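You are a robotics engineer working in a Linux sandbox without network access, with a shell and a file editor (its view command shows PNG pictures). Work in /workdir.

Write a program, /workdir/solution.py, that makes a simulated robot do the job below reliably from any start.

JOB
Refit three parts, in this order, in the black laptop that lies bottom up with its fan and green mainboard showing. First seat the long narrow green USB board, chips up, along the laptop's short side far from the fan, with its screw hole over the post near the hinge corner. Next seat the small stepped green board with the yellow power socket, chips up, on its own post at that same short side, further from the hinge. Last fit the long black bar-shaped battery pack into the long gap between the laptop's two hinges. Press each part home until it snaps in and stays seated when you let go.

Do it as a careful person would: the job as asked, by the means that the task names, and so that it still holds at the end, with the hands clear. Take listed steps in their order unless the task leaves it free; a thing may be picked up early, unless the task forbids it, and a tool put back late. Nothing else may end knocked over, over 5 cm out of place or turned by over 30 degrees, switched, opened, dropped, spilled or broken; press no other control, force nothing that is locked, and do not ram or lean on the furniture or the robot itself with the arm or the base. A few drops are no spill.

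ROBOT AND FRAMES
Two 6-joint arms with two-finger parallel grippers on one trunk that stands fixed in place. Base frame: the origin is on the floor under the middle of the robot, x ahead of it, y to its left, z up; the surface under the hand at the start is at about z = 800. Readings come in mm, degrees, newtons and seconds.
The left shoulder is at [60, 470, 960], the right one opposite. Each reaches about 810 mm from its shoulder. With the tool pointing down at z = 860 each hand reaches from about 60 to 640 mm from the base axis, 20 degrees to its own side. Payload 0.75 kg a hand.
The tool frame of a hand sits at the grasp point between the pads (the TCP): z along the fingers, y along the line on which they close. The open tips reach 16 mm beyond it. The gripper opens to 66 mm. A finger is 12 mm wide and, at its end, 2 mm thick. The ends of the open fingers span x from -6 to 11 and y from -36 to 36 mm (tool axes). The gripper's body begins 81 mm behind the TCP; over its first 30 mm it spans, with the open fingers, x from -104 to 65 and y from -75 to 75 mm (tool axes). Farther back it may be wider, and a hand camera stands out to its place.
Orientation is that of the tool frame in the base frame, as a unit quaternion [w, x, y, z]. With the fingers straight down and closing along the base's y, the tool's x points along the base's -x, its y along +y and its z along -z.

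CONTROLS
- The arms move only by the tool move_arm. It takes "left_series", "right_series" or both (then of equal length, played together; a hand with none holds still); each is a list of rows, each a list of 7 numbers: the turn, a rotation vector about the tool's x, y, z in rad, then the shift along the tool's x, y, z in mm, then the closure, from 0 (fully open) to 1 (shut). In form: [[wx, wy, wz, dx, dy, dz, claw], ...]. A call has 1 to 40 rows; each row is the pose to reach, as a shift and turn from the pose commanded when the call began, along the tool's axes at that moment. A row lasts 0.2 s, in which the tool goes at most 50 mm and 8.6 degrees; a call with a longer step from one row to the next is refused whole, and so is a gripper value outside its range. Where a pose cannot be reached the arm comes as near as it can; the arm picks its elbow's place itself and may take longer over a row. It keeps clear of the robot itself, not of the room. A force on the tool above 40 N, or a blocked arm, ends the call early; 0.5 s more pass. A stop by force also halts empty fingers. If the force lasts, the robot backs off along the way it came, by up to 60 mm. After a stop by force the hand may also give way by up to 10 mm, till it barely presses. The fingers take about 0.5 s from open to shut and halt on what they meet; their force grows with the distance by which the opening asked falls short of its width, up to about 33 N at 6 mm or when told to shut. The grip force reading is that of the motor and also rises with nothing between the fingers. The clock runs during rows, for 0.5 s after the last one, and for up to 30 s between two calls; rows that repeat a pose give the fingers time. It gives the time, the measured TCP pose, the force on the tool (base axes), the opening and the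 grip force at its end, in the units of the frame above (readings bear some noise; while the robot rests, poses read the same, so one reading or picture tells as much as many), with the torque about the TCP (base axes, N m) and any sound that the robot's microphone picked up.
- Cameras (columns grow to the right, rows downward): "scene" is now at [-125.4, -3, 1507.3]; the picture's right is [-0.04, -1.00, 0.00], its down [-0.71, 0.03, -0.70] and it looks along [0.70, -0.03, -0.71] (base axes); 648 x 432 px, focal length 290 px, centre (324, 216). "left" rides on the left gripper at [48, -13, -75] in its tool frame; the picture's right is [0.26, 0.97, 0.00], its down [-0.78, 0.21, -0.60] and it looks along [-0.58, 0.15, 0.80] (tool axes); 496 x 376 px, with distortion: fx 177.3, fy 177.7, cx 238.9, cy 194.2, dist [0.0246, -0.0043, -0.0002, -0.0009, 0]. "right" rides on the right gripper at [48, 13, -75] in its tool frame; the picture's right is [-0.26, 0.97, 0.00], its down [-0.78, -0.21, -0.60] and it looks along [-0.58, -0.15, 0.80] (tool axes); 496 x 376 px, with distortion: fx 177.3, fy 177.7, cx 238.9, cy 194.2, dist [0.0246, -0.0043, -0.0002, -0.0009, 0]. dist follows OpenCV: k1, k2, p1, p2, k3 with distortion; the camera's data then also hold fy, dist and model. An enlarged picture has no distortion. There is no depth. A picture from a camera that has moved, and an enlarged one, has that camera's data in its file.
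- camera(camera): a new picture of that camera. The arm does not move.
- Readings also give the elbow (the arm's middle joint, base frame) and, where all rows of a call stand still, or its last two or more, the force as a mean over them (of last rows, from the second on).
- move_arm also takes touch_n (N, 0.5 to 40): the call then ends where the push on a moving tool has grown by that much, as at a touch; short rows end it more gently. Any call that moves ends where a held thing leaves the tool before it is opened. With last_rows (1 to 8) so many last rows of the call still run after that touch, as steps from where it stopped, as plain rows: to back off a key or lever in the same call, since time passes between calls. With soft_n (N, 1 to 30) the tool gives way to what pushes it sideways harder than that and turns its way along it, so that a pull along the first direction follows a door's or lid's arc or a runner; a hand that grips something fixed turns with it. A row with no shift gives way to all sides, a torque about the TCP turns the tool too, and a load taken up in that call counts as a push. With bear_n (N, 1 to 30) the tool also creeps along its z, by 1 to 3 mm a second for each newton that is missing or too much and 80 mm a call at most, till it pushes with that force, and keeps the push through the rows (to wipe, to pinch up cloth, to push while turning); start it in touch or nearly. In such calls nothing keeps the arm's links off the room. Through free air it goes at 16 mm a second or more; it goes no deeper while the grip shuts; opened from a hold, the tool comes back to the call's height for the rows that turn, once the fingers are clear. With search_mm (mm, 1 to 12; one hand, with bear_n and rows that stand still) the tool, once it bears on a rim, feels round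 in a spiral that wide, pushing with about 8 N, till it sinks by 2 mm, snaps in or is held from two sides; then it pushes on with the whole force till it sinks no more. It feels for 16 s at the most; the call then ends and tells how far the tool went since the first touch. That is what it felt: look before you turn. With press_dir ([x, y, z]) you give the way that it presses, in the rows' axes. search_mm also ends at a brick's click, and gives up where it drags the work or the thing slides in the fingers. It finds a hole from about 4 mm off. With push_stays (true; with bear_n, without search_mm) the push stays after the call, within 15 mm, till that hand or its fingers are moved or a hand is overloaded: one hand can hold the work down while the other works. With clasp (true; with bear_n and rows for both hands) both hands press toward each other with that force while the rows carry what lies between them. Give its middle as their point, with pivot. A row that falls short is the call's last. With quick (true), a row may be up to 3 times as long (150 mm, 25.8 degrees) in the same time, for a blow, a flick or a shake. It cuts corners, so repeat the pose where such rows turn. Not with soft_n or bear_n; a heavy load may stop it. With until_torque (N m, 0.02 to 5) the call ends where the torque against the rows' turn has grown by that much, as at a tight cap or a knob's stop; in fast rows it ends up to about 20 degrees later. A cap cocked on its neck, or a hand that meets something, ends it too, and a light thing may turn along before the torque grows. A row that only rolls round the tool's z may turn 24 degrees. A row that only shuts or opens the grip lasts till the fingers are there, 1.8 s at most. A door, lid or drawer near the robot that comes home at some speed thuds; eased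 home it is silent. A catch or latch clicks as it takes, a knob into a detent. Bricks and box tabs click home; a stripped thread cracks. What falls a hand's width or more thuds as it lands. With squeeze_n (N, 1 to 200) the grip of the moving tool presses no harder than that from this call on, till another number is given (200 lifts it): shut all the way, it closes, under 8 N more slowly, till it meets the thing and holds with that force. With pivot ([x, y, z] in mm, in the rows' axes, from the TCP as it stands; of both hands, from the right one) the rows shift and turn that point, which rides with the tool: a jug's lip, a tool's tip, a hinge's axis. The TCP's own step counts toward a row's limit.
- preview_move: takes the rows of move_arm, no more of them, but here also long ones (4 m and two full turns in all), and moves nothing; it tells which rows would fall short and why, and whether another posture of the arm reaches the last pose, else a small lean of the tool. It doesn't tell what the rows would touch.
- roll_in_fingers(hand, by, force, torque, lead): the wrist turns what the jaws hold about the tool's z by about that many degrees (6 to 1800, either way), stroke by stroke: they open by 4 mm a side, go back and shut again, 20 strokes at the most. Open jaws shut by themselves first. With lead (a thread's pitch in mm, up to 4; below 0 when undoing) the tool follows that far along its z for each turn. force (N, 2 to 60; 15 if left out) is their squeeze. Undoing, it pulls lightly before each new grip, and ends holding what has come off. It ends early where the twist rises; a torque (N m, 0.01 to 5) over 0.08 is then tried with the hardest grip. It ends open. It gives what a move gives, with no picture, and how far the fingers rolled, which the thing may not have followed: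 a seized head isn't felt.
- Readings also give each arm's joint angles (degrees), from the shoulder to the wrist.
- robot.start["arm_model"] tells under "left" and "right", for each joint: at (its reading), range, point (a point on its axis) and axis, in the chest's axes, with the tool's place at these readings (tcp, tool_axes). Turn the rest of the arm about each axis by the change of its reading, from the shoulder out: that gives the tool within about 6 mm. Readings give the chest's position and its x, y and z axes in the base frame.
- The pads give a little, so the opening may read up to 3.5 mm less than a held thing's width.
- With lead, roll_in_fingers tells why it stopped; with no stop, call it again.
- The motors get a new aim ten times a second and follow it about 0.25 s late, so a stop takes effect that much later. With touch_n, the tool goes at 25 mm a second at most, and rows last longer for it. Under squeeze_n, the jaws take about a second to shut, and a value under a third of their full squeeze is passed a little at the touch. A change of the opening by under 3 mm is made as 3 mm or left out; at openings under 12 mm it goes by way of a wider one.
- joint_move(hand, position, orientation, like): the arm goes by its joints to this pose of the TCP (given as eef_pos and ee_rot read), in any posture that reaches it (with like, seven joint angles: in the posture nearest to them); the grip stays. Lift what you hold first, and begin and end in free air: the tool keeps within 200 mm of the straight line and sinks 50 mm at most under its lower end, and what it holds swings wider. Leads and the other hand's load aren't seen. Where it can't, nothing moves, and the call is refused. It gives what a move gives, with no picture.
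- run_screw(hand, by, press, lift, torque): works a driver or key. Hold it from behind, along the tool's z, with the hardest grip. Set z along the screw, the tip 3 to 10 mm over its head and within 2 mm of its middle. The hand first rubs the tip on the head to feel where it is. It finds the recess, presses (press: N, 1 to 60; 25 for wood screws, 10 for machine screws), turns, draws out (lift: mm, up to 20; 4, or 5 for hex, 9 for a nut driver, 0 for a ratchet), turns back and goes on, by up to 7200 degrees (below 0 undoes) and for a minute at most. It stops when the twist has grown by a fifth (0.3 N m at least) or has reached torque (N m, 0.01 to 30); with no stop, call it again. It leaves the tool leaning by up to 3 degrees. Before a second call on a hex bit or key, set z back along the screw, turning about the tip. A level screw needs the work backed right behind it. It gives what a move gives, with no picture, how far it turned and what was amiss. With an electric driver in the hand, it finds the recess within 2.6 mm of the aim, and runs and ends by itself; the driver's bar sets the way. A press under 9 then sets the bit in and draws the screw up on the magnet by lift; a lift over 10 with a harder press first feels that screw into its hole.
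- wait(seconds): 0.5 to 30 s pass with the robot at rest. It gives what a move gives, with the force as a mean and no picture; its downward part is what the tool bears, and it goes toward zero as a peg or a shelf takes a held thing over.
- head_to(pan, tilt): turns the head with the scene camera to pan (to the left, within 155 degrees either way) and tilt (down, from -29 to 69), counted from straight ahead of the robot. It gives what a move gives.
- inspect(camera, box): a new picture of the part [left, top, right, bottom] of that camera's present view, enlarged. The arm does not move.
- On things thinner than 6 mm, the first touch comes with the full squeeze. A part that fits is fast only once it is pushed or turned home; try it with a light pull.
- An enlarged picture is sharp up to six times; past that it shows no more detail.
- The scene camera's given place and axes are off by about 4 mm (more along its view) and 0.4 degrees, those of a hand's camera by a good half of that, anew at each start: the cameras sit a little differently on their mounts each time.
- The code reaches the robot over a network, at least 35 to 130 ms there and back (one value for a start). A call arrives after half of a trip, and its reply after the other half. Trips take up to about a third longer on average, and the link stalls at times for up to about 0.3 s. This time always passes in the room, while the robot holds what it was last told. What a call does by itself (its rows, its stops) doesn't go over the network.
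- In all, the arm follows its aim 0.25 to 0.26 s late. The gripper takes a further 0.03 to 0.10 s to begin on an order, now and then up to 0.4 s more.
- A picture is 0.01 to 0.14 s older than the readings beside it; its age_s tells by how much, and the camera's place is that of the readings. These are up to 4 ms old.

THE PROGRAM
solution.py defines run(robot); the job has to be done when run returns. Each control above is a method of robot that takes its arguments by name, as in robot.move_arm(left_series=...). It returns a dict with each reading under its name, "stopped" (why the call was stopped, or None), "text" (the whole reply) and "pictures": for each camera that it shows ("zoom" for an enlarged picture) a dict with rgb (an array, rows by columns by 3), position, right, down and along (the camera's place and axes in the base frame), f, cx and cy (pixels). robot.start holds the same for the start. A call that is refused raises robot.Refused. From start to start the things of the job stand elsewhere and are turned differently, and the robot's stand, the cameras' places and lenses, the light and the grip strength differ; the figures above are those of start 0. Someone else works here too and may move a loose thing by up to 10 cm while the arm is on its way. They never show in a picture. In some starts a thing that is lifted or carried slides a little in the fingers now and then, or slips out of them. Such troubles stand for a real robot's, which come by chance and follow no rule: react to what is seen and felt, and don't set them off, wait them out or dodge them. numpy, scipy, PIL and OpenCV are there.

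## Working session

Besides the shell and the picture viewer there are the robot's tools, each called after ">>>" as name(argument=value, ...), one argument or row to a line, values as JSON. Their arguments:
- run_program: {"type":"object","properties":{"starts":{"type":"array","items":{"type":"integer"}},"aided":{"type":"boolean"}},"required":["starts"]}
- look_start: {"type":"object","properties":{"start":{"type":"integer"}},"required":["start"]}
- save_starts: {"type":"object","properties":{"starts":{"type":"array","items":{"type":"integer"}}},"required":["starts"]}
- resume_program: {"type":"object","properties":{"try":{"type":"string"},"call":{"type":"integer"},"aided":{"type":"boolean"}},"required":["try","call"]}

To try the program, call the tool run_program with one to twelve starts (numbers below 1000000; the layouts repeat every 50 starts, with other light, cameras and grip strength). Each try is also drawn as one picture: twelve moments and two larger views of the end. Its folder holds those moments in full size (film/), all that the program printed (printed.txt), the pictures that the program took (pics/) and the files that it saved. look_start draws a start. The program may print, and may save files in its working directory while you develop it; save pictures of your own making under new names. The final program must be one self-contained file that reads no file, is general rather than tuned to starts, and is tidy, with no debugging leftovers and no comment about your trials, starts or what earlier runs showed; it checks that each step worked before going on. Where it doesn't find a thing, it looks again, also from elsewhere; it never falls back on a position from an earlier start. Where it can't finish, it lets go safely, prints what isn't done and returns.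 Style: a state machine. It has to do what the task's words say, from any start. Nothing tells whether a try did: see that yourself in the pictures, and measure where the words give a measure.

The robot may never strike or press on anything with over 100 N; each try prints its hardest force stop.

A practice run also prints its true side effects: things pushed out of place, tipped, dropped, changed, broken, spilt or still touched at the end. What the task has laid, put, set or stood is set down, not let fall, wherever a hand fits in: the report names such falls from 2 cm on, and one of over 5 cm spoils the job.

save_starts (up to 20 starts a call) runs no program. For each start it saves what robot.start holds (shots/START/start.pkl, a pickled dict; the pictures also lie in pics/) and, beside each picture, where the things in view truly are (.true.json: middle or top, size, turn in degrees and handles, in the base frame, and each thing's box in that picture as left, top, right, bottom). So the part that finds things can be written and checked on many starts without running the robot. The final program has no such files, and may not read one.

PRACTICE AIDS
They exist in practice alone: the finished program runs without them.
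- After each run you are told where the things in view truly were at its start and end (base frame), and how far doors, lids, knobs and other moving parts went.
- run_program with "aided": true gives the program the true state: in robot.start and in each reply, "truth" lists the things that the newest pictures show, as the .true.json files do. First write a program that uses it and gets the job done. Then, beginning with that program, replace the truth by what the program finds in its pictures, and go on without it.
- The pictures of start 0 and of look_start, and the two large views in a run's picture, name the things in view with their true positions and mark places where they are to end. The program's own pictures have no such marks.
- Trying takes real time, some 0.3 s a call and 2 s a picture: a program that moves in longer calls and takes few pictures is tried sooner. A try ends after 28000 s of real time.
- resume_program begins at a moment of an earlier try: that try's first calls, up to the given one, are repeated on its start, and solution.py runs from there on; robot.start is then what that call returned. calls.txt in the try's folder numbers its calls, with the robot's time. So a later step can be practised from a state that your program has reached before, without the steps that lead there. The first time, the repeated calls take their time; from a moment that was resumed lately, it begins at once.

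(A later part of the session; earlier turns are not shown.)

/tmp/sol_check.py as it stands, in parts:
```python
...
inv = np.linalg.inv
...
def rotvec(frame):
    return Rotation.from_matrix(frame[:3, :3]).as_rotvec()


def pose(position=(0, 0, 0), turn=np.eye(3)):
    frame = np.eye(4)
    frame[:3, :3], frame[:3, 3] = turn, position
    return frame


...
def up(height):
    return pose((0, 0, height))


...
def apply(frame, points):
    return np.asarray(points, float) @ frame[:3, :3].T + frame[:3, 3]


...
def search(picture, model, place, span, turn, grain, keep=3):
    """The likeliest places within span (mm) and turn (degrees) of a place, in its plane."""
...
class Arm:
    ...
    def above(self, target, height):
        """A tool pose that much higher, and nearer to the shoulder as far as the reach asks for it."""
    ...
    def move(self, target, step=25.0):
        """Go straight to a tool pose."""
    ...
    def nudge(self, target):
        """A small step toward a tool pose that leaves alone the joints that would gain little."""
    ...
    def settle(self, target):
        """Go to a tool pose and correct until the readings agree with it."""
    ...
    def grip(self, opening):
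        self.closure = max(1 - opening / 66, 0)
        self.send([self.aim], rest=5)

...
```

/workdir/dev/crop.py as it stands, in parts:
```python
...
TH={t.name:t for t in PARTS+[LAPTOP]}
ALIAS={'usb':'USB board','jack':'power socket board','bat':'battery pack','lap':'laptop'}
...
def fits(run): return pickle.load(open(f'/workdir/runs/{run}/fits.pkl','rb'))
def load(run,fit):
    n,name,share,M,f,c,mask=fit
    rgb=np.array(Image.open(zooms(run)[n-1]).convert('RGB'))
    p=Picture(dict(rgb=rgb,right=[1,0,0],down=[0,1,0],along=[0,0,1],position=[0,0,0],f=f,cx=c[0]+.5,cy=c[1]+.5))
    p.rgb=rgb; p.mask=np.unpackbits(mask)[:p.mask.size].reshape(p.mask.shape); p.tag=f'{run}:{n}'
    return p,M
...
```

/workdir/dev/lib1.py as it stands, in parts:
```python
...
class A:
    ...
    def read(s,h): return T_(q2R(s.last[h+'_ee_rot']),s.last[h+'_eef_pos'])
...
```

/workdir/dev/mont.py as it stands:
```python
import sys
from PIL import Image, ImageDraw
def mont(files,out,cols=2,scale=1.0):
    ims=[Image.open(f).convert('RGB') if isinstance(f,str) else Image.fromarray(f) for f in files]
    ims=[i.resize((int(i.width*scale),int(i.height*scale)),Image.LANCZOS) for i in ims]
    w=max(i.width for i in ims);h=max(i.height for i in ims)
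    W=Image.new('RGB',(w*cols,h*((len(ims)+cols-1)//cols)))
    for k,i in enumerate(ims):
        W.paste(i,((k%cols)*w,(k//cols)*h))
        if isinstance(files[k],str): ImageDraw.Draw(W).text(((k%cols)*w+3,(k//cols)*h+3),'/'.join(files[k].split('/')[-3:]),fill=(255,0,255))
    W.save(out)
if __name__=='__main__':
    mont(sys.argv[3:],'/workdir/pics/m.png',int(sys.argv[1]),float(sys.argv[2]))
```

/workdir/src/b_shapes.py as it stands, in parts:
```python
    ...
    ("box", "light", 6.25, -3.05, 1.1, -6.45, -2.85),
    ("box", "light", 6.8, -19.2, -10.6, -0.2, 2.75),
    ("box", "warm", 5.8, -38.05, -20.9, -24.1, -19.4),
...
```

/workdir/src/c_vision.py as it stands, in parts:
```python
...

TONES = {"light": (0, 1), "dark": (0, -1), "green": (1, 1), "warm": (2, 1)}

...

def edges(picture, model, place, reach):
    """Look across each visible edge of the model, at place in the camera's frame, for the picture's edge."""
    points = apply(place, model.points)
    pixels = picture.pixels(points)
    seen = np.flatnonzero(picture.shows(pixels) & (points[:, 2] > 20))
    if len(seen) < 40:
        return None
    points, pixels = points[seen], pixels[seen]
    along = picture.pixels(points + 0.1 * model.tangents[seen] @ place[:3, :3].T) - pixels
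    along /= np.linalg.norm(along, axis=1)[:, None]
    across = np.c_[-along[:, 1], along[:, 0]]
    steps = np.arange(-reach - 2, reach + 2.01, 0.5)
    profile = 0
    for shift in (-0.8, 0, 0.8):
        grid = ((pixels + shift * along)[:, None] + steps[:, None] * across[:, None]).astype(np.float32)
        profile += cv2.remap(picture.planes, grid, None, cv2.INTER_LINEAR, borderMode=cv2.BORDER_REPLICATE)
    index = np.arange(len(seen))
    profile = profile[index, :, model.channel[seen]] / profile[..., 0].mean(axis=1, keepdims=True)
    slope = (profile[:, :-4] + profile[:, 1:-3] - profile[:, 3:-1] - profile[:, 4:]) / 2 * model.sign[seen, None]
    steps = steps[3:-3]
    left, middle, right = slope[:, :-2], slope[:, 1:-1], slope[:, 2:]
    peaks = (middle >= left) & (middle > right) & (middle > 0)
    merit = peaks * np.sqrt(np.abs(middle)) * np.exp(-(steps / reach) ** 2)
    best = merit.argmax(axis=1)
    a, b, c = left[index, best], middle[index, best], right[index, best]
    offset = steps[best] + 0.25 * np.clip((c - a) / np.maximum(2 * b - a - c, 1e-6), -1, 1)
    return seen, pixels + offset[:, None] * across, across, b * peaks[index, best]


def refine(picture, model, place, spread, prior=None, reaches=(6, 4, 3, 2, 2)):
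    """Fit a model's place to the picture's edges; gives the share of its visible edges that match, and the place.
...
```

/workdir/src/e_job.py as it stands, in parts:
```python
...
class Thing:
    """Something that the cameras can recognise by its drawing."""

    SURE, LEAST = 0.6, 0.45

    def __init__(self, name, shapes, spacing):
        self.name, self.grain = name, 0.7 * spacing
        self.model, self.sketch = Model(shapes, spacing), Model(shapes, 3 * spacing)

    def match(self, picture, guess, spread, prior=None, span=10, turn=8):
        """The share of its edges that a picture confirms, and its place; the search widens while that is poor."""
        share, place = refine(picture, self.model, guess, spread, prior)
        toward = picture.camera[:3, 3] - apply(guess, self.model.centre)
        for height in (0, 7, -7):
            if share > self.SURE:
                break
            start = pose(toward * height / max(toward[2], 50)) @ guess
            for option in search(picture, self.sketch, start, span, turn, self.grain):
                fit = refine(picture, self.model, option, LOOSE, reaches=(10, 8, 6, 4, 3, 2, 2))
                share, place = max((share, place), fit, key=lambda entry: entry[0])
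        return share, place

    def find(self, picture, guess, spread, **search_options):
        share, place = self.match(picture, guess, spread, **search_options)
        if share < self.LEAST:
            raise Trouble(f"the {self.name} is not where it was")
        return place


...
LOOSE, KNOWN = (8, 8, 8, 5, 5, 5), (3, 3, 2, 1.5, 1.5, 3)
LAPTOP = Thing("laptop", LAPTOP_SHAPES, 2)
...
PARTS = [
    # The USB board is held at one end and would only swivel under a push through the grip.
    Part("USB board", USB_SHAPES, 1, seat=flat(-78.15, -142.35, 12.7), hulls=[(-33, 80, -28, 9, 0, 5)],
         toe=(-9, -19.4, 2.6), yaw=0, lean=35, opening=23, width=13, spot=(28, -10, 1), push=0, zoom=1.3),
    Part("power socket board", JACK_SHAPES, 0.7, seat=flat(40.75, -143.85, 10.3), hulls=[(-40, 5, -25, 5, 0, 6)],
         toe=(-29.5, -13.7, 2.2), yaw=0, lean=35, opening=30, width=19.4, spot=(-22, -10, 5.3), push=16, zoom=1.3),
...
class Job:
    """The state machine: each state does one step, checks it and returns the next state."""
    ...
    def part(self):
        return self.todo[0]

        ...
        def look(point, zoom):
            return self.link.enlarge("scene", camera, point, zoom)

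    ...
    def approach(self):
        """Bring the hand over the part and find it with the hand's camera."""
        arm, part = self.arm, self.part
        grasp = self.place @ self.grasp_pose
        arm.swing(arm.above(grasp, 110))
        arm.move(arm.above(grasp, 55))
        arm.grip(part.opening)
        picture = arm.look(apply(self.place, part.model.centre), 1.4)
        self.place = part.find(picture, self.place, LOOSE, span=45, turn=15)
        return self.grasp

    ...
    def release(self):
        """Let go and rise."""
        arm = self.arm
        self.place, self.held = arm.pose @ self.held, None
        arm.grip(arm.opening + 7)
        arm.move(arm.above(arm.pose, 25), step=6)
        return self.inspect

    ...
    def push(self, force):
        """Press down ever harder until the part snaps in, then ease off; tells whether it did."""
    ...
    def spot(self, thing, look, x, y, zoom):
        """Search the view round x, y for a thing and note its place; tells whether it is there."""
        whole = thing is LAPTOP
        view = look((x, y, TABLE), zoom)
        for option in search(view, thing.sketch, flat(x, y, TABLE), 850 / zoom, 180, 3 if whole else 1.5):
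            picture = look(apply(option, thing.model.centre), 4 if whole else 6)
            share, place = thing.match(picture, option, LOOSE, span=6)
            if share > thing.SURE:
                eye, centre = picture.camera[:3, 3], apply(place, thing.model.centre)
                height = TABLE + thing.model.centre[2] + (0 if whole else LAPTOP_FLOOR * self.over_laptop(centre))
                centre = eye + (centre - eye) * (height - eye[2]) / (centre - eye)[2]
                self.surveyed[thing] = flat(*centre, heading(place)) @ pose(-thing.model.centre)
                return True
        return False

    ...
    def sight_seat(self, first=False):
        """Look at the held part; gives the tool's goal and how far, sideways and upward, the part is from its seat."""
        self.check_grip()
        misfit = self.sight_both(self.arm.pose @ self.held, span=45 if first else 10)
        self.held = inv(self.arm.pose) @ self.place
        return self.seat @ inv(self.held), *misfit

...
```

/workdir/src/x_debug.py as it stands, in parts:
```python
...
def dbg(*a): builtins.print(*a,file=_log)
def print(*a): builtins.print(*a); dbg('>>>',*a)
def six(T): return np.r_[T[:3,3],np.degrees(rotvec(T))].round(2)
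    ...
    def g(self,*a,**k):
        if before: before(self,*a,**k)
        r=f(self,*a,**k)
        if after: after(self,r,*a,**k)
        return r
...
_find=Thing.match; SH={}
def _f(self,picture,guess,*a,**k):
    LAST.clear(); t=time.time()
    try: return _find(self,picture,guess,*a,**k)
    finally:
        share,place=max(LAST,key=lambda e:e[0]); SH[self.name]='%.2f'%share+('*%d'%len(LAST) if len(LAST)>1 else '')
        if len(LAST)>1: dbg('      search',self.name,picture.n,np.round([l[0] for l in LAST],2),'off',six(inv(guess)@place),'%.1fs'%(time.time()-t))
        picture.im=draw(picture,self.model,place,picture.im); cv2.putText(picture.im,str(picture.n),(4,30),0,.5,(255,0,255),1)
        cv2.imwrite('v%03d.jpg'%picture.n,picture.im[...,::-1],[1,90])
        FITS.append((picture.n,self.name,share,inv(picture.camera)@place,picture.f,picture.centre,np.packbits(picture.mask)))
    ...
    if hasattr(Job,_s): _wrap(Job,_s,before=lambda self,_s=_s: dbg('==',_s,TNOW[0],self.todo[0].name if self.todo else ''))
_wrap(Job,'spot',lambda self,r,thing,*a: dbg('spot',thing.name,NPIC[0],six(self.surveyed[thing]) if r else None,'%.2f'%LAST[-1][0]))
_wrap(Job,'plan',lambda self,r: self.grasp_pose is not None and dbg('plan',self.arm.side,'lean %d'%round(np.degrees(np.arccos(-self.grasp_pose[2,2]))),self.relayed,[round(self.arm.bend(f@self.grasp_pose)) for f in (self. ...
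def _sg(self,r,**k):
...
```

```bash
cd /workdir && ./lg 021 3 "plan left lean 35" "release" | grep -v search | sed 's/ mis [0-9.]*//' | cut -c1-110
```

```text
plan left lean 35 False [69, 57]
== approach 158.7 jack
== grasp 168.0 jack
46 g 0.80 [-9 -16.4 47.3] [0.5 0.7 -0.9] F [0.78 -3.52 4.33] 30.0
47 g 0.89 [-0.9 2.6 18.4] [-1.7 -0.7 -0.9] F [1.32 -4.49 -1.85] 30.0
48 g 0.89 [-0.6 0.9 6.1] [-1.3 -0.4 -0.2] F [5.65 -13.43 -1.93] 30.0
49 g 0.89 [1.2 0.6 3.4] [-0.4 -0 0.1] F [-6.12 14.99 3.62] 30.0
50 g 0.88 [-0.4 0.7 -1.2] [-0.3 -0.2 0.1] F [-5.77 14.03 3.91] 30.0
51 g 0.87 [-0.9 -1.3 1.6] [-0.2 0.3 0.1] F [-4.39 11.47 -0.11] 30.0
52 g 0.88 [0.2 -0.6 2.6] [-0.1 0.2 -0.4] F [-5 9.86 -0.57] 30.0
53 g 0.88 [0.3 0.2 -1.1] [0.1 -0 -0.1] F [-5.4 10.47 3.47] 30.0
54 g 0.86 [0.3 -0 -2.1] [0.6 0.2 -0] F [-7.53 16.03 3.7] 19.4
== carry 185.1 jack
== land 189.5 jack
55 s 0.77 0.94*4 [-6.1 -15 27.9] [-1.2 -1.4 1.2] toe [-29.2 -13.7 0.1] F [-14.06 18.21 1.57] 19.4
56 s 0.66 0.81 [0.1 1.4 17.4] [0.1 -0.2 0.1] toe [-29.2 -13.7 0.3] F [13.39 -15.87 -5.92] 19.4
57 s 0.64 0.82 [-0 1.2 5.8] [-0.3 -0.3 -0.2] toe [-29.2 -13.7 0.3] F [10.14 -13.34 -1.42] 19.4
58 s 0.66 0.82 [-0.2 -0.3 4.8] [-0.7 -0.2 -0.5] toe [-29.2 -13.7 0.3] F [8.99 -11.43 -2] 19.4
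59 s 0.66 0.81 [0.1 -0.2 4.7] [-0.3 -0.5 -0.5] toe [-29.2 -13.7 0.3] F [-3.39 3.59 5.58] 19.4
60 s 0.66 0.81 [0.1 -0.1 4.7] [-0.4 -0.6 -0.3] toe [-29.2 -13.7 0.3] F [0.82 -1.04 5.76] 19.4
61 s 0.66 0.81 [0.1 -0.1 4.7] [-0.1 -0.7 -0.3] toe [-29.2 -13.7 0.3] F [1.76 -2.95 6.79] 19.4
62 s 0.66 0.82 [0.1 -0.2 4.7] [0 -0.8 -0.4] toe [-29.2 -13.7 0.3] F [1.47 -2.36 7.2] 19.4
63 s 0.66 0.82 [0 -0.2 4.6] [0.1 -0.8 -0.4] toe [-29.2 -13.8 0.3] F [1.01 -2.01 8.22] 19.4
64 s 0.67 0.82 [0.2 -0.2 4.7] [-0 -0.8 -0.2] toe [-29.2 -13.8 0.3] F [-14.12 15.8 8.2] 19.4
65 s 0.67 0.81 [0.3 -0.2 4.7] [-0 -0.9 -0.1] toe [-29.2 -13.7 0.4] F [-13.17 14.72 8.15] 19.4
66 s 0.66 0.82 [0.3 -0.2 4.7] [0.1 -1.1 -0.1] toe [-29.2 -13.8 0.3] F [-11.85 14.32 7.54] 19.4
67 s 0.65 0.81 [0.4 -0.2 4.7] [-0.4 -0 -0.2] toe [-29.2 -13.8 0.3] F [-5.99 4.99 3.27] 19.4
68 s 0.65 0.81 [0.5 -0.4 4.7] [-0.5 -0.1 -0.2] toe [-29.2 -13.7 0.3] F [2.68 -5.17 8.6] 19.4
69 s 0.65 0.81 [0.7 -0.5 4.7] [-0.4 -0.2 -0.3] toe [-29.2 -13.8 0.3] F [2.01 -4.46 10.47] 19.4
70 s 0.67 0.81 [-0 -0.1 7.7] [-0.1 -0.6 0.2] toe [-29.2 -13.8 0.3] F [-7.98 10.39 0.66] 19.4
71 s 0.66 0.82 [0.2 0.4 4.6] [0.6 -0.6 0.2] toe [-29.2 -13.7 0.3] F [-14.51 17.27 7.11] 19.4
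72 s 0.66 0.82 [1.2 -0.9 5.2] [-0.3 0.6 0.2] toe [-29.2 -13.8 0.3] F [-12.9 15.07 0.4] 19.4
73 s 0.67 0.80 [0.1 -1.2 7] [0.3 0.2 0.2] toe [-29.2 -13.8 0.3] F [-9.69 12.5 -0.03] 19.4
74 s 0.66 0.81 [2.2 -1.1 7.3] [-0 0 0.2] toe [-29.2 -13.8 0.2] F [3.99 -5.46 2.16] 19.4
75 s 0.63 0.81 [-1 1.5 3.5] [0.3 0.4 0.1] toe [-29.2 -13.8 0.2] F [8.45 -10.53 -2.12] 19.4
76 s 0.65 0.82 [-0.4 0.6 1.3] [0.2 0.2 -0.2] toe [-29.2 -13.8 0.2] F [11.49 -13.79 -1.12] 19.4
 push 4 F [-3.36 4.94 0.86] [542.4 48.7 810.8]
 push 7 F [7.87 -9.01 5.3] [542.5 48.7 810.4]
 push 10 F [-3.36 4.81 6.49] [542.4 49 810.4]
 push 13 F [-4.36 5.07 9.57] [542.3 49 810.3]
 !! 236.5 move_arm ['heard: snap'] snap None
 push 16 F [11.05 -13.7 14.41] [542.6 48.8 809.9]
 push 2 F [-13.12 16.34 0.08] [542.4 48.4 809.8]
```

```bash
cd /workdir && python3 - <<'E'
p='/workdir/src/c_vision.py'; s=open(p).read()
s=s.replace('''TONES = {"light": (0, 1), "dark": (0, -1), "green": (1, 1), "warm": (2, 1)}''','''TONES = {"light": (0, 1), "dark": (0, -1), "green": (1, 1), "brown": (1, -1), "warm": (2, 1)}   # plane, sign''')
old=s[s.index("    index = np.arange(len(seen))\n"):s.index("    steps = steps[3:-3]")]
new='''    index, channel = np.arange(len(seen)), model.channel[seen]
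    profile /= profile[..., :1].mean(axis=1, keepdims=True)
    slopes = (profile[:, :-4] + profile[:, 1:-3] - profile[:, 3:-1] - profile[:, 4:]) / 2
    slope = slopes[index, :, channel] * model.sign[seen, None]
    slope += MIX * np.abs(slopes[..., 0]) * (channel[:, None] > 0)     # a colour edge may be lighter on either side
'''
s=s.replace(old,new).replace("def edges(","MIX = 0.4\n\n\ndef edges(")
open(p,'w').write(s)
p='/workdir/src/b_shapes.py'; s=open(p).read()
s=s.replace('("box", "light", 6.8, -19.2, -10.6, -0.2, 2.75)','("box", "brown", 6.8, -19.2, -10.6, -0.2, 2.75)')
open(p,'w').write(s)
E
cat > dev/eval.py <<'E'
import sys; sys.path.insert(0,'/workdir/dev')
import crop
from crop import *
import re
def seated(run):
    """picture numbers of inspections after a snap"""
    out=[];snap=False
    for l in open(f'/workdir/runs/{run}/log.txt'):
        if 'heard: snap' in l: snap=True
        if 'heard: pop' in l: snap=False
        m=re.match(r'(\d+) s ',l)
        if m and snap: out.append(int(m[1])); snap=False
    return out
def ev(runs,key):
    T=TH[ALIAS[key]]
    for run in runs:
        F=fits(run); sh=[];S=seated(run); txt=''
        for f in F:
            if f[1]!=T.name or f[2]<.42 or f[4]>600: continue
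            p,M=load(run,f)
            # the stored mask already hides the part where the laptop was fitted afterwards: use it as stored at the part's fit
            s,M2=refine(p,T.model,M,KNOWN); sh.append((f[2],s))
            if f[0] in S:
                l=[g for g in F if g[0]==f[0] and g[1]=='laptop'][0]; pl,L=load(run,l); sl,L=refine(pl,LAPTOP.model,L,LOOSE)
                s,M2=refine(p,T.model,M,KNOWN,L@T.seat)
                e=inv(L@T.seat)@M2; c=T.hulls[0].mean(0); txt+=' seated %.2f %s %s'%(s,(apply(e,c)-c).round(1),np.degrees(rotvec(e)).round(1))
        if sh: sh=np.array(sh); print(run,len(sh),'old %.2f %.2f new %.2f %.2f'%(sh[:,0].min(),np.median(sh[:,0]),sh[:,1].min(),np.median(sh[:,1])),txt)
if __name__=='__main__':
    runs=[r.split('/')[-1] for a in sys.argv[2:] for r in sorted(glob.glob(f'/workdir/runs/{a}*'))]
    for k in sys.argv[1].split(','): print(k); ev(runs,k)
E
python3 dev/eval.py jack,usb 019 021
```

```text
jack
019_start0 18 old 0.64 0.71 new 0.77 0.86  seated 0.86 [-0.   0.   0.2] [-0.4 -0.2 -0.4]
019_start1 16 old 0.63 0.71 new 0.76 0.81  seated 0.78 [-0.1  0.1 -0.1] [-0.2 -0.4 -2.4]
019_start5 20 old 0.60 0.66 new 0.72 0.81  seated 0.82 [-0.1  0.1  0. ] [-0.4 -0.4 -4.6]
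021_start0 15 old 0.64 0.72 new 0.79 0.86  seated 0.85 [0. 0. 0.] [-0.3 -0.1 -0.4]
021_start14 23 old 0.54 0.64 new 0.72 0.78  seated 0.79 [-0.1 -0.1  0.4] [-0.2 -0.3  0.4]
021_start16 62 old 0.44 0.56 new 0.63 0.72  seated 0.75 [-0.1 -0.2 -0. ] [-0.1 -0.2  0.6]
021_start3 42 old 0.63 0.67 new 0.81 0.84  seated 0.85 [ 0.   0.  -0.3] [ 0.  -0.4 -0.3]
usb
019_start0 17 old 0.68 0.74 new 0.85 0.88  seated 0.87 [-0.  -0.1 -0.3] [-0.2 -0.1 -2.9]
019_start1 17 old 0.69 0.73 new 0.82 0.85  seated 0.85 [ 0.   0.  -0.3] [-0.5 -0.  -2.3]
019_start3 24 old 0.67 0.72 new 0.78 0.84 
019_start5 18 old 0.66 0.69 new 0.78 0.82  seated 0.83 [ 0.  -0.  -0.1] [-0.6  0.2 -2.8]
021_start0 15 old 0.66 0.72 new 0.85 0.88  seated 0.88 [-0.1  0.  -0.3] [-0.2 -0.1  0.1]
021_start14 14 old 0.60 0.76 new 0.78 0.84  seated 0.82 [ 0.   0.  -0.1] [-0.2  0.2  0.1]
021_start16 20 old 0.58 0.62 new 0.73 0.76  seated 0.79 [ 0.2  0.  -0. ] [ 0.   0.7 -0.2]
021_start3 15 old 0.68 0.73 new 0.81 0.84  seated 0.85 [-0.   0.  -0.1] [-0.1  0.1 -0.1]
```

```bash
cd /workdir && cat > dev/wrong.py <<'E'
import sys; sys.path.insert(0,'/workdir/dev')
from crop import *
rng=np.random.default_rng(0)
runs=[r.split('/')[-1] for a in sys.argv[2:] for r in sorted(glob.glob(f'/workdir/runs/{a}*'))]
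for key in sys.argv[1].split(','):
    T=TH[ALIAS[key]]; W={'near':[],'far':[]}; G=[]
    for run in runs:
        F=[f for f in fits(run) if f[1]==T.name and f[2]>.55]
        for f in F[:2]+F[2::7]:
            p,M=load(run,f); g,M=refine(p,T.model,M,LOOSE); G.append(g)
            for dz in (0,8):
              for o in search(p,T.sketch,M@up(dz),50,20,T.grain,keep=6):
                s,M2=refine(p,T.model,o,LOOSE,reaches=(10,8,6,4,3,2,2))
                d=np.linalg.norm(apply(M2,T.model.points)-apply(M,T.model.points),axis=1).max()
                if d>3: W['near' if d<12 else 'far'].append((round(s,2),run[4:],f[0],round(d,1),int(f[4])))
    print(key,'good',np.percentile(G,[0,10,50]).round(2))
    for k in W: print('  ',k,len(W[k]),[tuple(map(str,w)) for w in sorted(W[k],reverse=True)[:5]].__repr__().replace("'",""))
E
time python3 dev/wrong.py jack,usb,bat,lap 019_start1 021
```

```text
jack good [0.67 0.75 0.83]
   near 153 [(0.9, start14, 8, 5.3, 2001), (0.9, start14, 8, 5.3, 2001), (0.9, start14, 8, 4.8, 2001), (0.9, start14, 8, 3.8, 2001), (0.88, start3, 8, 6.3, 1747)]
   far 28 [(0.58, start16, 8, 12.1, 1867), (0.55, start16, 8, 12.1, 1867), (0.52, start14, 8, 13.5, 2001), (0.52, start1, 7, 15.8, 1689), (0.46, start3, 8, 14.2, 1747)]
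usb good [0.74 0.77 0.85]
   near 106 [(0.62, start3, 6, 6.2, 1747), (0.62, start3, 6, 5.3, 1747), (0.59, start0, 6, 6.6, 1742), (0.58, start1, 6, 7.1, 1689), (0.58, start1, 6, 5.5, 1689)]
   far 36 [(0.47, start0, 19, 17.7, 235), (0.47, start0, 19, 14.2, 235), (0.42, start3, 23, 12.4, 235), (0.4, start16, 6, 17.0, 1867), (0.39, start16, 30, 14.1, 235)]
bat good [0.71 0.8  0.86]
   near 181 [(0.91, start14, 14, 4.3, 2001), (0.84, start1, 9, 3.1, 1689), (0.83, start16, 14, 6.3, 1867), (0.82, start16, 85, 7.0, 1867), (0.82, start16, 78, 6.0, 1867)]
   far 139 [(0.65, start16, 78, 13.0, 1867), (0.65, start14, 14, 13.0, 2001), (0.65, start0, 41, 13.0, 251), (0.64, start16, 85, 13.6, 1867), (0.63, start16, 85, 12.7, 1867)]
lap good [0.56 0.79 0.9 ]
   near 35 [(0.64, start16, 106, 3.2, 234), (0.61, start16, 45, 11.6, 233), (0.6, start14, 48, 9.2, 234), (0.59, start16, 59, 11.9, 234), (0.55, start16, 106, 10.3, 234)]
   far 349 [(0.87, start1, 93, 13.3, 234), (0.87, start1, 93, 13.3, 234), (0.61, start0, 35, 13.6, 234), (0.6, start16, 66, 12.0, 234), (0.59, start16, 52, 12.8, 234)]
real	1m0.218s
user	0m58.793s
sys	0m1.268s
```

```bash
cd /workdir && sed -i 's/if f\[1\]==T.name and f\[2\]>.55\]/if f[1]==T.name and f[2]>.62 and f[4]<900]/' dev/wrong.py && python3 dev/wrong.py jack,usb,bat,lap 019_start1 021; python3 dev/eval.py bat 021; python3 dev/crop.py bat 021_0:41 021_0:55 021_0:56 021_14:68
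```

```text
jack good [0.73 0.78 0.83]
   near 101 [(0.54, start1, 36, 3.6, 234), (0.48, start3, 32, 3.8, 287), (0.47, start16, 37, 3.3, 287), (0.45, start14, 32, 3.3, 287), (0.45, start0, 27, 6.7, 286)]
   far 17 [(0.32, start3, 52, 12.1, 287), (0.31, start0, 35, 48.4, 234), (0.29, start0, 27, 13.9, 286), (0.28, start1, 36, 42.2, 234), (0.28, start1, 27, 12.3, 251)]
usb good [0.77 0.79 0.85]
   near 108 [(0.62, start1, 12, 3.2, 288), (0.59, start3, 17, 3.9, 288), (0.57, start1, 19, 5.8, 235), (0.55, start0, 20, 6.3, 235), (0.51, start1, 19, 8.6, 235)]
   far 23 [(0.53, start0, 20, 19.0, 235), (0.46, start3, 24, 13.5, 235), (0.45, start0, 20, 19.1, 235), (0.39, start0, 11, 12.6, 252), (0.38, start3, 24, 19.6, 235)]
bat good [0.68 0.77 0.86]
   near 163 [(0.72, start3, 94, 6.4, 190), (0.72, start3, 87, 6.4, 190), (0.69, start3, 79, 9.3, 286), (0.68, start0, 50, 6.0, 189), (0.67, start14, 68, 6.5, 190)]
   far 119 [(0.65, start0, 41, 13.0, 251), (0.63, start14, 52, 13.2, 251), (0.62, start14, 52, 13.0, 251), (0.61, start3, 79, 12.3, 286), (0.6, start1, 43, 13.1, 251)]
lap good [0.77 0.8  0.89]
   near 37 [(0.61, start16, 46, 11.5, 234), (0.6, start16, 95, 9.6, 234), (0.6, start16, 60, 11.3, 234), (0.6, start16, 53, 12.0, 234), (0.56, start16, 102, 4.4, 234)]
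   far 337 [(0.62, start14, 42, 15.9, 234), (0.62, start0, 36, 12.0, 234), (0.57, start14, 49, 15.0, 234), (0.55, start16, 102, 13.0, 234), (0.52, start3, 91, 20.0, 190)]
bat
021_start0 16 old 0.67 0.88 new 0.69 0.88  seated 0.67 [ 0.7 -1.2 -1.8] [0.3 0.2 0.1]
021_start14 17 old 0.75 0.86 new 0.74 0.86  seated 0.73 [1.2 0.6 1.5] [-0.3 -0.1 -0. ]
021_start16 16 old 0.60 0.82 new 0.61 0.82  seated 0.58 [1.4 0.4 0.8] [-0.2 -0.3  0.6]
021_start3 19 old 0.72 0.88 new 0.72 0.88  seated 0.70 [ 0.7 -1.  -1.9] [ 0.2  0.2 -0.3]
```

View /workdir/pics/m.png

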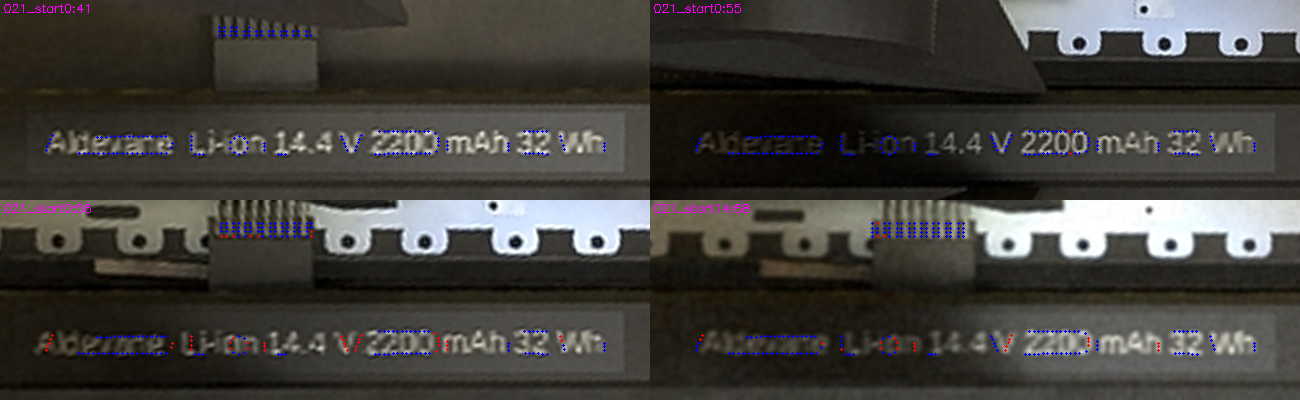

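```bash
cd /workdir && python3 - <<'E'
p='/workdir/src/c_vision.py'; s=open(p).read()
s=s.replace("MIX = 0.4\n\n\n","").replace("slope += MIX *","slope += 0.4 *")
open(p,'w').write(s)
p='/workdir/src/e_job.py'; s=open(p).read()
s=s.replace("    SURE, LEAST = 0.6, 0.45\n","    SURE, LEAST = 0.78, 0.6     # shares of its edges: enough to search no further, enough to believe\n")
s=s.replace('''                share, place = max((share, place), fit, key=lambda entry: entry[0])
''','''                if fit[0] > share + 0.03:
                    share, place = fit
''')
s=s.replace("            if share > thing.SURE:\n                eye","            if share > thing.LEAST:\n                eye")
s=s.replace("picture = arm.look(apply(self.place, part.model.centre), 1.4)","picture = arm.look(apply(self.place, part.model.centre), 1.8)")
s=s.replace("arm.grip(arm.opening + 7)\n        arm.move(arm.above(arm.pose, 25)","arm.grip(self.part.opening)\n        arm.move(arm.above(arm.pose, 25)")
open(p,'w').write(s)
p='/workdir/src/x_debug.py'; s=open(p).read()
s=s.replace('''    try: return _find(self,picture,guess,*a,**k)
    finally:
        share,place=max(LAST,key=lambda e:e[0]); SH''','''    try:
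        share,place=_find(self,picture,guess,*a,**k); return share,place
    finally:
        SH''')
s=s.replace("if len(LAST)>1: dbg(","if share!=LAST[0][0] or share<.65: dbg(").replace("'%.2f'%LAST[-1][0]))\n_wrap(Job,'plan'","SH.get(thing.name)))\n_wrap(Job,'plan'")
open(p,'w').write(s)
E
cat > src/exp6.py <<'E'

_land0=Job.land
def _land(self):
    arm=self.arm; part=self.part
    if part is PARTS[0]:
        P=((0,1),(0,2),(0,-1),(1.2,.5),(-1.2,.5),(2.2,.5),(-2.2,.5))
    elif part is PARTS[1]:
        P=((0,.8),(0,1.6),(0,2.4),(1.2,1),(-1.2,1),(2.2,1),(-2.2,1),(0,3.2),(0,0),(0,-.6),(-.8,-.6),(.8,-.6))
    else:
        P=((-1,0),(-2,0),(-3,0),(0,1.5),(0,-1.5),(0,2.5),(0,-2.5))
    for dx,dy in P:
        off=pose(self.laptop[:3,:3]@(dx,dy,0))
        for k in range(3):
            goal,a,h=self.sight_seat(first=True)
            arm.settle(off@up(8)@goal)
        for z in (6,4,2,0.5,-1,-2.5,-4,-5):
            goal,a,h=self.sight_seat()
            if arm.force[2]>9 or self.snapped or h<(.6 if part is PARTS[0] else 1.7): break
            arm.nudge(off@up(z)@goal)
        else: self.sight_seat()
        e=inv(self.seat)@self.place; c=part.hulls[0].mean(0); f=arm.force[2]; r=None
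        if part.push and h<3.5: r=self.push(part.push); f=arm.force[2]; self.sight_seat()
        e2=inv(self.seat)@self.place
        dbg('PROBE',part.name,(dx,dy),(apply(e,c)-c).round(1),six(e)[3:].round(1),f,r,(apply(e2,c)-c).round(1))
        for k in range(8):
            arm.move(up(6)@arm.pose,step=3)
            if not self.snapped: break
        else: return None
        arm.move(up(4)@arm.pose,step=3)
    return _land0(self)
_land.__name__='land'
Job.land=_land
E
./mk src/x_debug.py src/exp6.py
```

```text
(no output)
```

>>> run_program(
  starts=[15],
)

```text
start 15: the program ran to its end; ended at 572 s after 636 calls; force stops 0; side effects: battery pack is still touched; picture: runs/022_start15/film.png
truly, at the start (base frame, mm): opened laptop middle [491.0, 102.0, 814.0], turned -91.0 degrees; usb board middle [460.0, -149.0, 803.0], turned -90.0 degrees; laptop battery pack middle [333.0, 150.0, 809.0], turned -90.0 degrees; power jack board middle [579.0, -142.0, 803.0], turned -90.0 degrees; laptop lid middle [500.0, 102.0, 803.0], turned to -0.0 degrees (shut 0.0, open 135.0); cooling fan middle [460.0, 214.0, 814.0], turned to -0.0 degrees (shut 0.0, open 360.0); clock battery middle [546.0, 265.0, 819.0], turned -91.0 degrees; wireless card middle [662.0, -298.0, 801.0], turned -78.0 degrees
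truly, at the end (base frame, mm): opened laptop middle [480.0, 105.0, 821.0], turned -95.0 degrees; laptop battery pack middle [380.0, 113.0, 830.0], turned -94.0 degrees; laptop lid middle [488.0, 105.0, 810.0], turned to -0.0 degrees (shut 0.0, open 135.0); black aerial plug middle [485.0, 59.0, 818.0], turned -71.0 degrees; cooling fan middle [456.0, 219.0, 824.0], turned to -0.0 degrees (shut 0.0, open 360.0); usb board middle [413.0, -41.0, 826.0], turned -96.0 degrees; power jack board middle [491.0, -50.0, 820.0], turned -96.0 degrees; clock battery middle [545.0, 265.0, 823.0], turned -95.0 degrees; wireless card middle [662.0, -298.0, 801.0], turned -78.0 degrees; red tester screwdriver middle [801.0, -388.0, 811.0], turned -123.0 degrees
truly, parts that move: laptop lid turns from 0 (shut) to 135 (open) degrees: -0 at the start, -0 to -0 on the way, -0 at the end; cooling fan turns from 0 (shut) to 360 (open) degrees: -0 at the start, -0.1 to -0 on the way, -0 at the end; right top drawer slides from 0 (shut) to 340 (open) mm: 0 at the start, 0 to 0 on the way, 0 at the end
Not done: battery pack
```

```bash
cd /workdir && ./lg 022 15 | grep -E "PROBE|>>>|heard" | sed 's/.*heard: //' | tr '\n' '|' | sed 's/|PROBE/\n/g' | cut -c1-170
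```

```text
PROBE usb (0, 1) [0.6 0.6 1] [0.3 -1.6 -0.3] 9.5 None [0.6 0.6 1]|snap'] snap None
 usb (0, 2) [0.6 1.1 0.5] [0.7 -1.1 -0.2] 16.56 None [0.6 1.1 0.5]|pop'] pop None
 usb (0, -1) [0.5 0.2 0.6] [0.4 -1.1 0.4] 12.77 None [0.5 0.2 0.6]
 usb (1.2, 0.5) [0.9 0.7 0.9] [0.4 -1.4 -0.2] 11.17 None [0.9 0.7 0.9]
 usb (-1.2, 0.5) [-1.1 2.1 4.4] [1 -0.5 0.4] 9.85 None [-1.1 2.1 4.4]
 usb (2.2, 0.5) [0.7 0.8 0.9] [0.1 -0.8 -0.2] 10.67 None [0.7 0.8 0.9]
 usb (-2.2, 0.5) [-2.3 -0 4.6] [0.2 0.3 0.3] 10.17 None [-2.3 -0 4.6]|snap'] snap None
 jack (0, 0.8) [0 0.6 1.2] [-0.4 -0.2 -0.3] 10.49 False [0.2 0.8 1.2]
 jack (0, 1.6) [0.3 2.8 4.4] [0.2 0 0.2] 9.91 None [0.3 2.8 4.4]
 jack (0, 2.4) [0.9 3.3 4.4] [0.6 -0.6 0.3] 11.46 None [0.9 3.3 4.4]
 jack (1.2, 1) [0.2 0.7 1.2] [-0.8 -0.4 -0.4] 9.16 False [0.3 0.7 1.4]
 jack (-1.2, 1) [-0.3 0.7 1.3] [-0.9 -0.8 -0] 1.7 False [-0.3 0.6 1.2]
 jack (2.2, 1) [4.2 -0.3 3] [-0.1 -0.2 -0.1] 12.64 False [4.2 -0.2 3]
 jack (-2.2, 1) [-1.8 1.1 1.7] [-0.6 -0.9 -0.2] 11.42 False [-2 1.5 2.1]
 jack (0, 3.2) [0.3 3.1 4.2] [0 -0.5 0.3] 9.32 None [0.3 3.1 4.2]
 jack (0, 0) [0.3 0.7 6.1] [0.4 -0.4 0.1] 10.54 None [0.3 0.7 6.1]
 jack (0, -0.6) [0.6 0.5 6] [0.8 -0 0.1] 11.21 None [0.6 0.5 6]
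 jack (-0.8, -0.6) [-0.1 0.2 6.1] [0.9 -0.6 0.7] 9.97 None [-0.1 0.2 6.1]
 jack (0.8, -0.6) [0.3 0.6 1.2] [-0.1 0.1 0.1] 8.59 False [0.3 0.6 1.1]|snap'] snap None|snap'] snap None
 bat (-1, 0) [0.4 -0 1.4] [0.2 0.8 0.1] 5.56 True [0.8 -0 0.1]|>>> Not done: bat|
```

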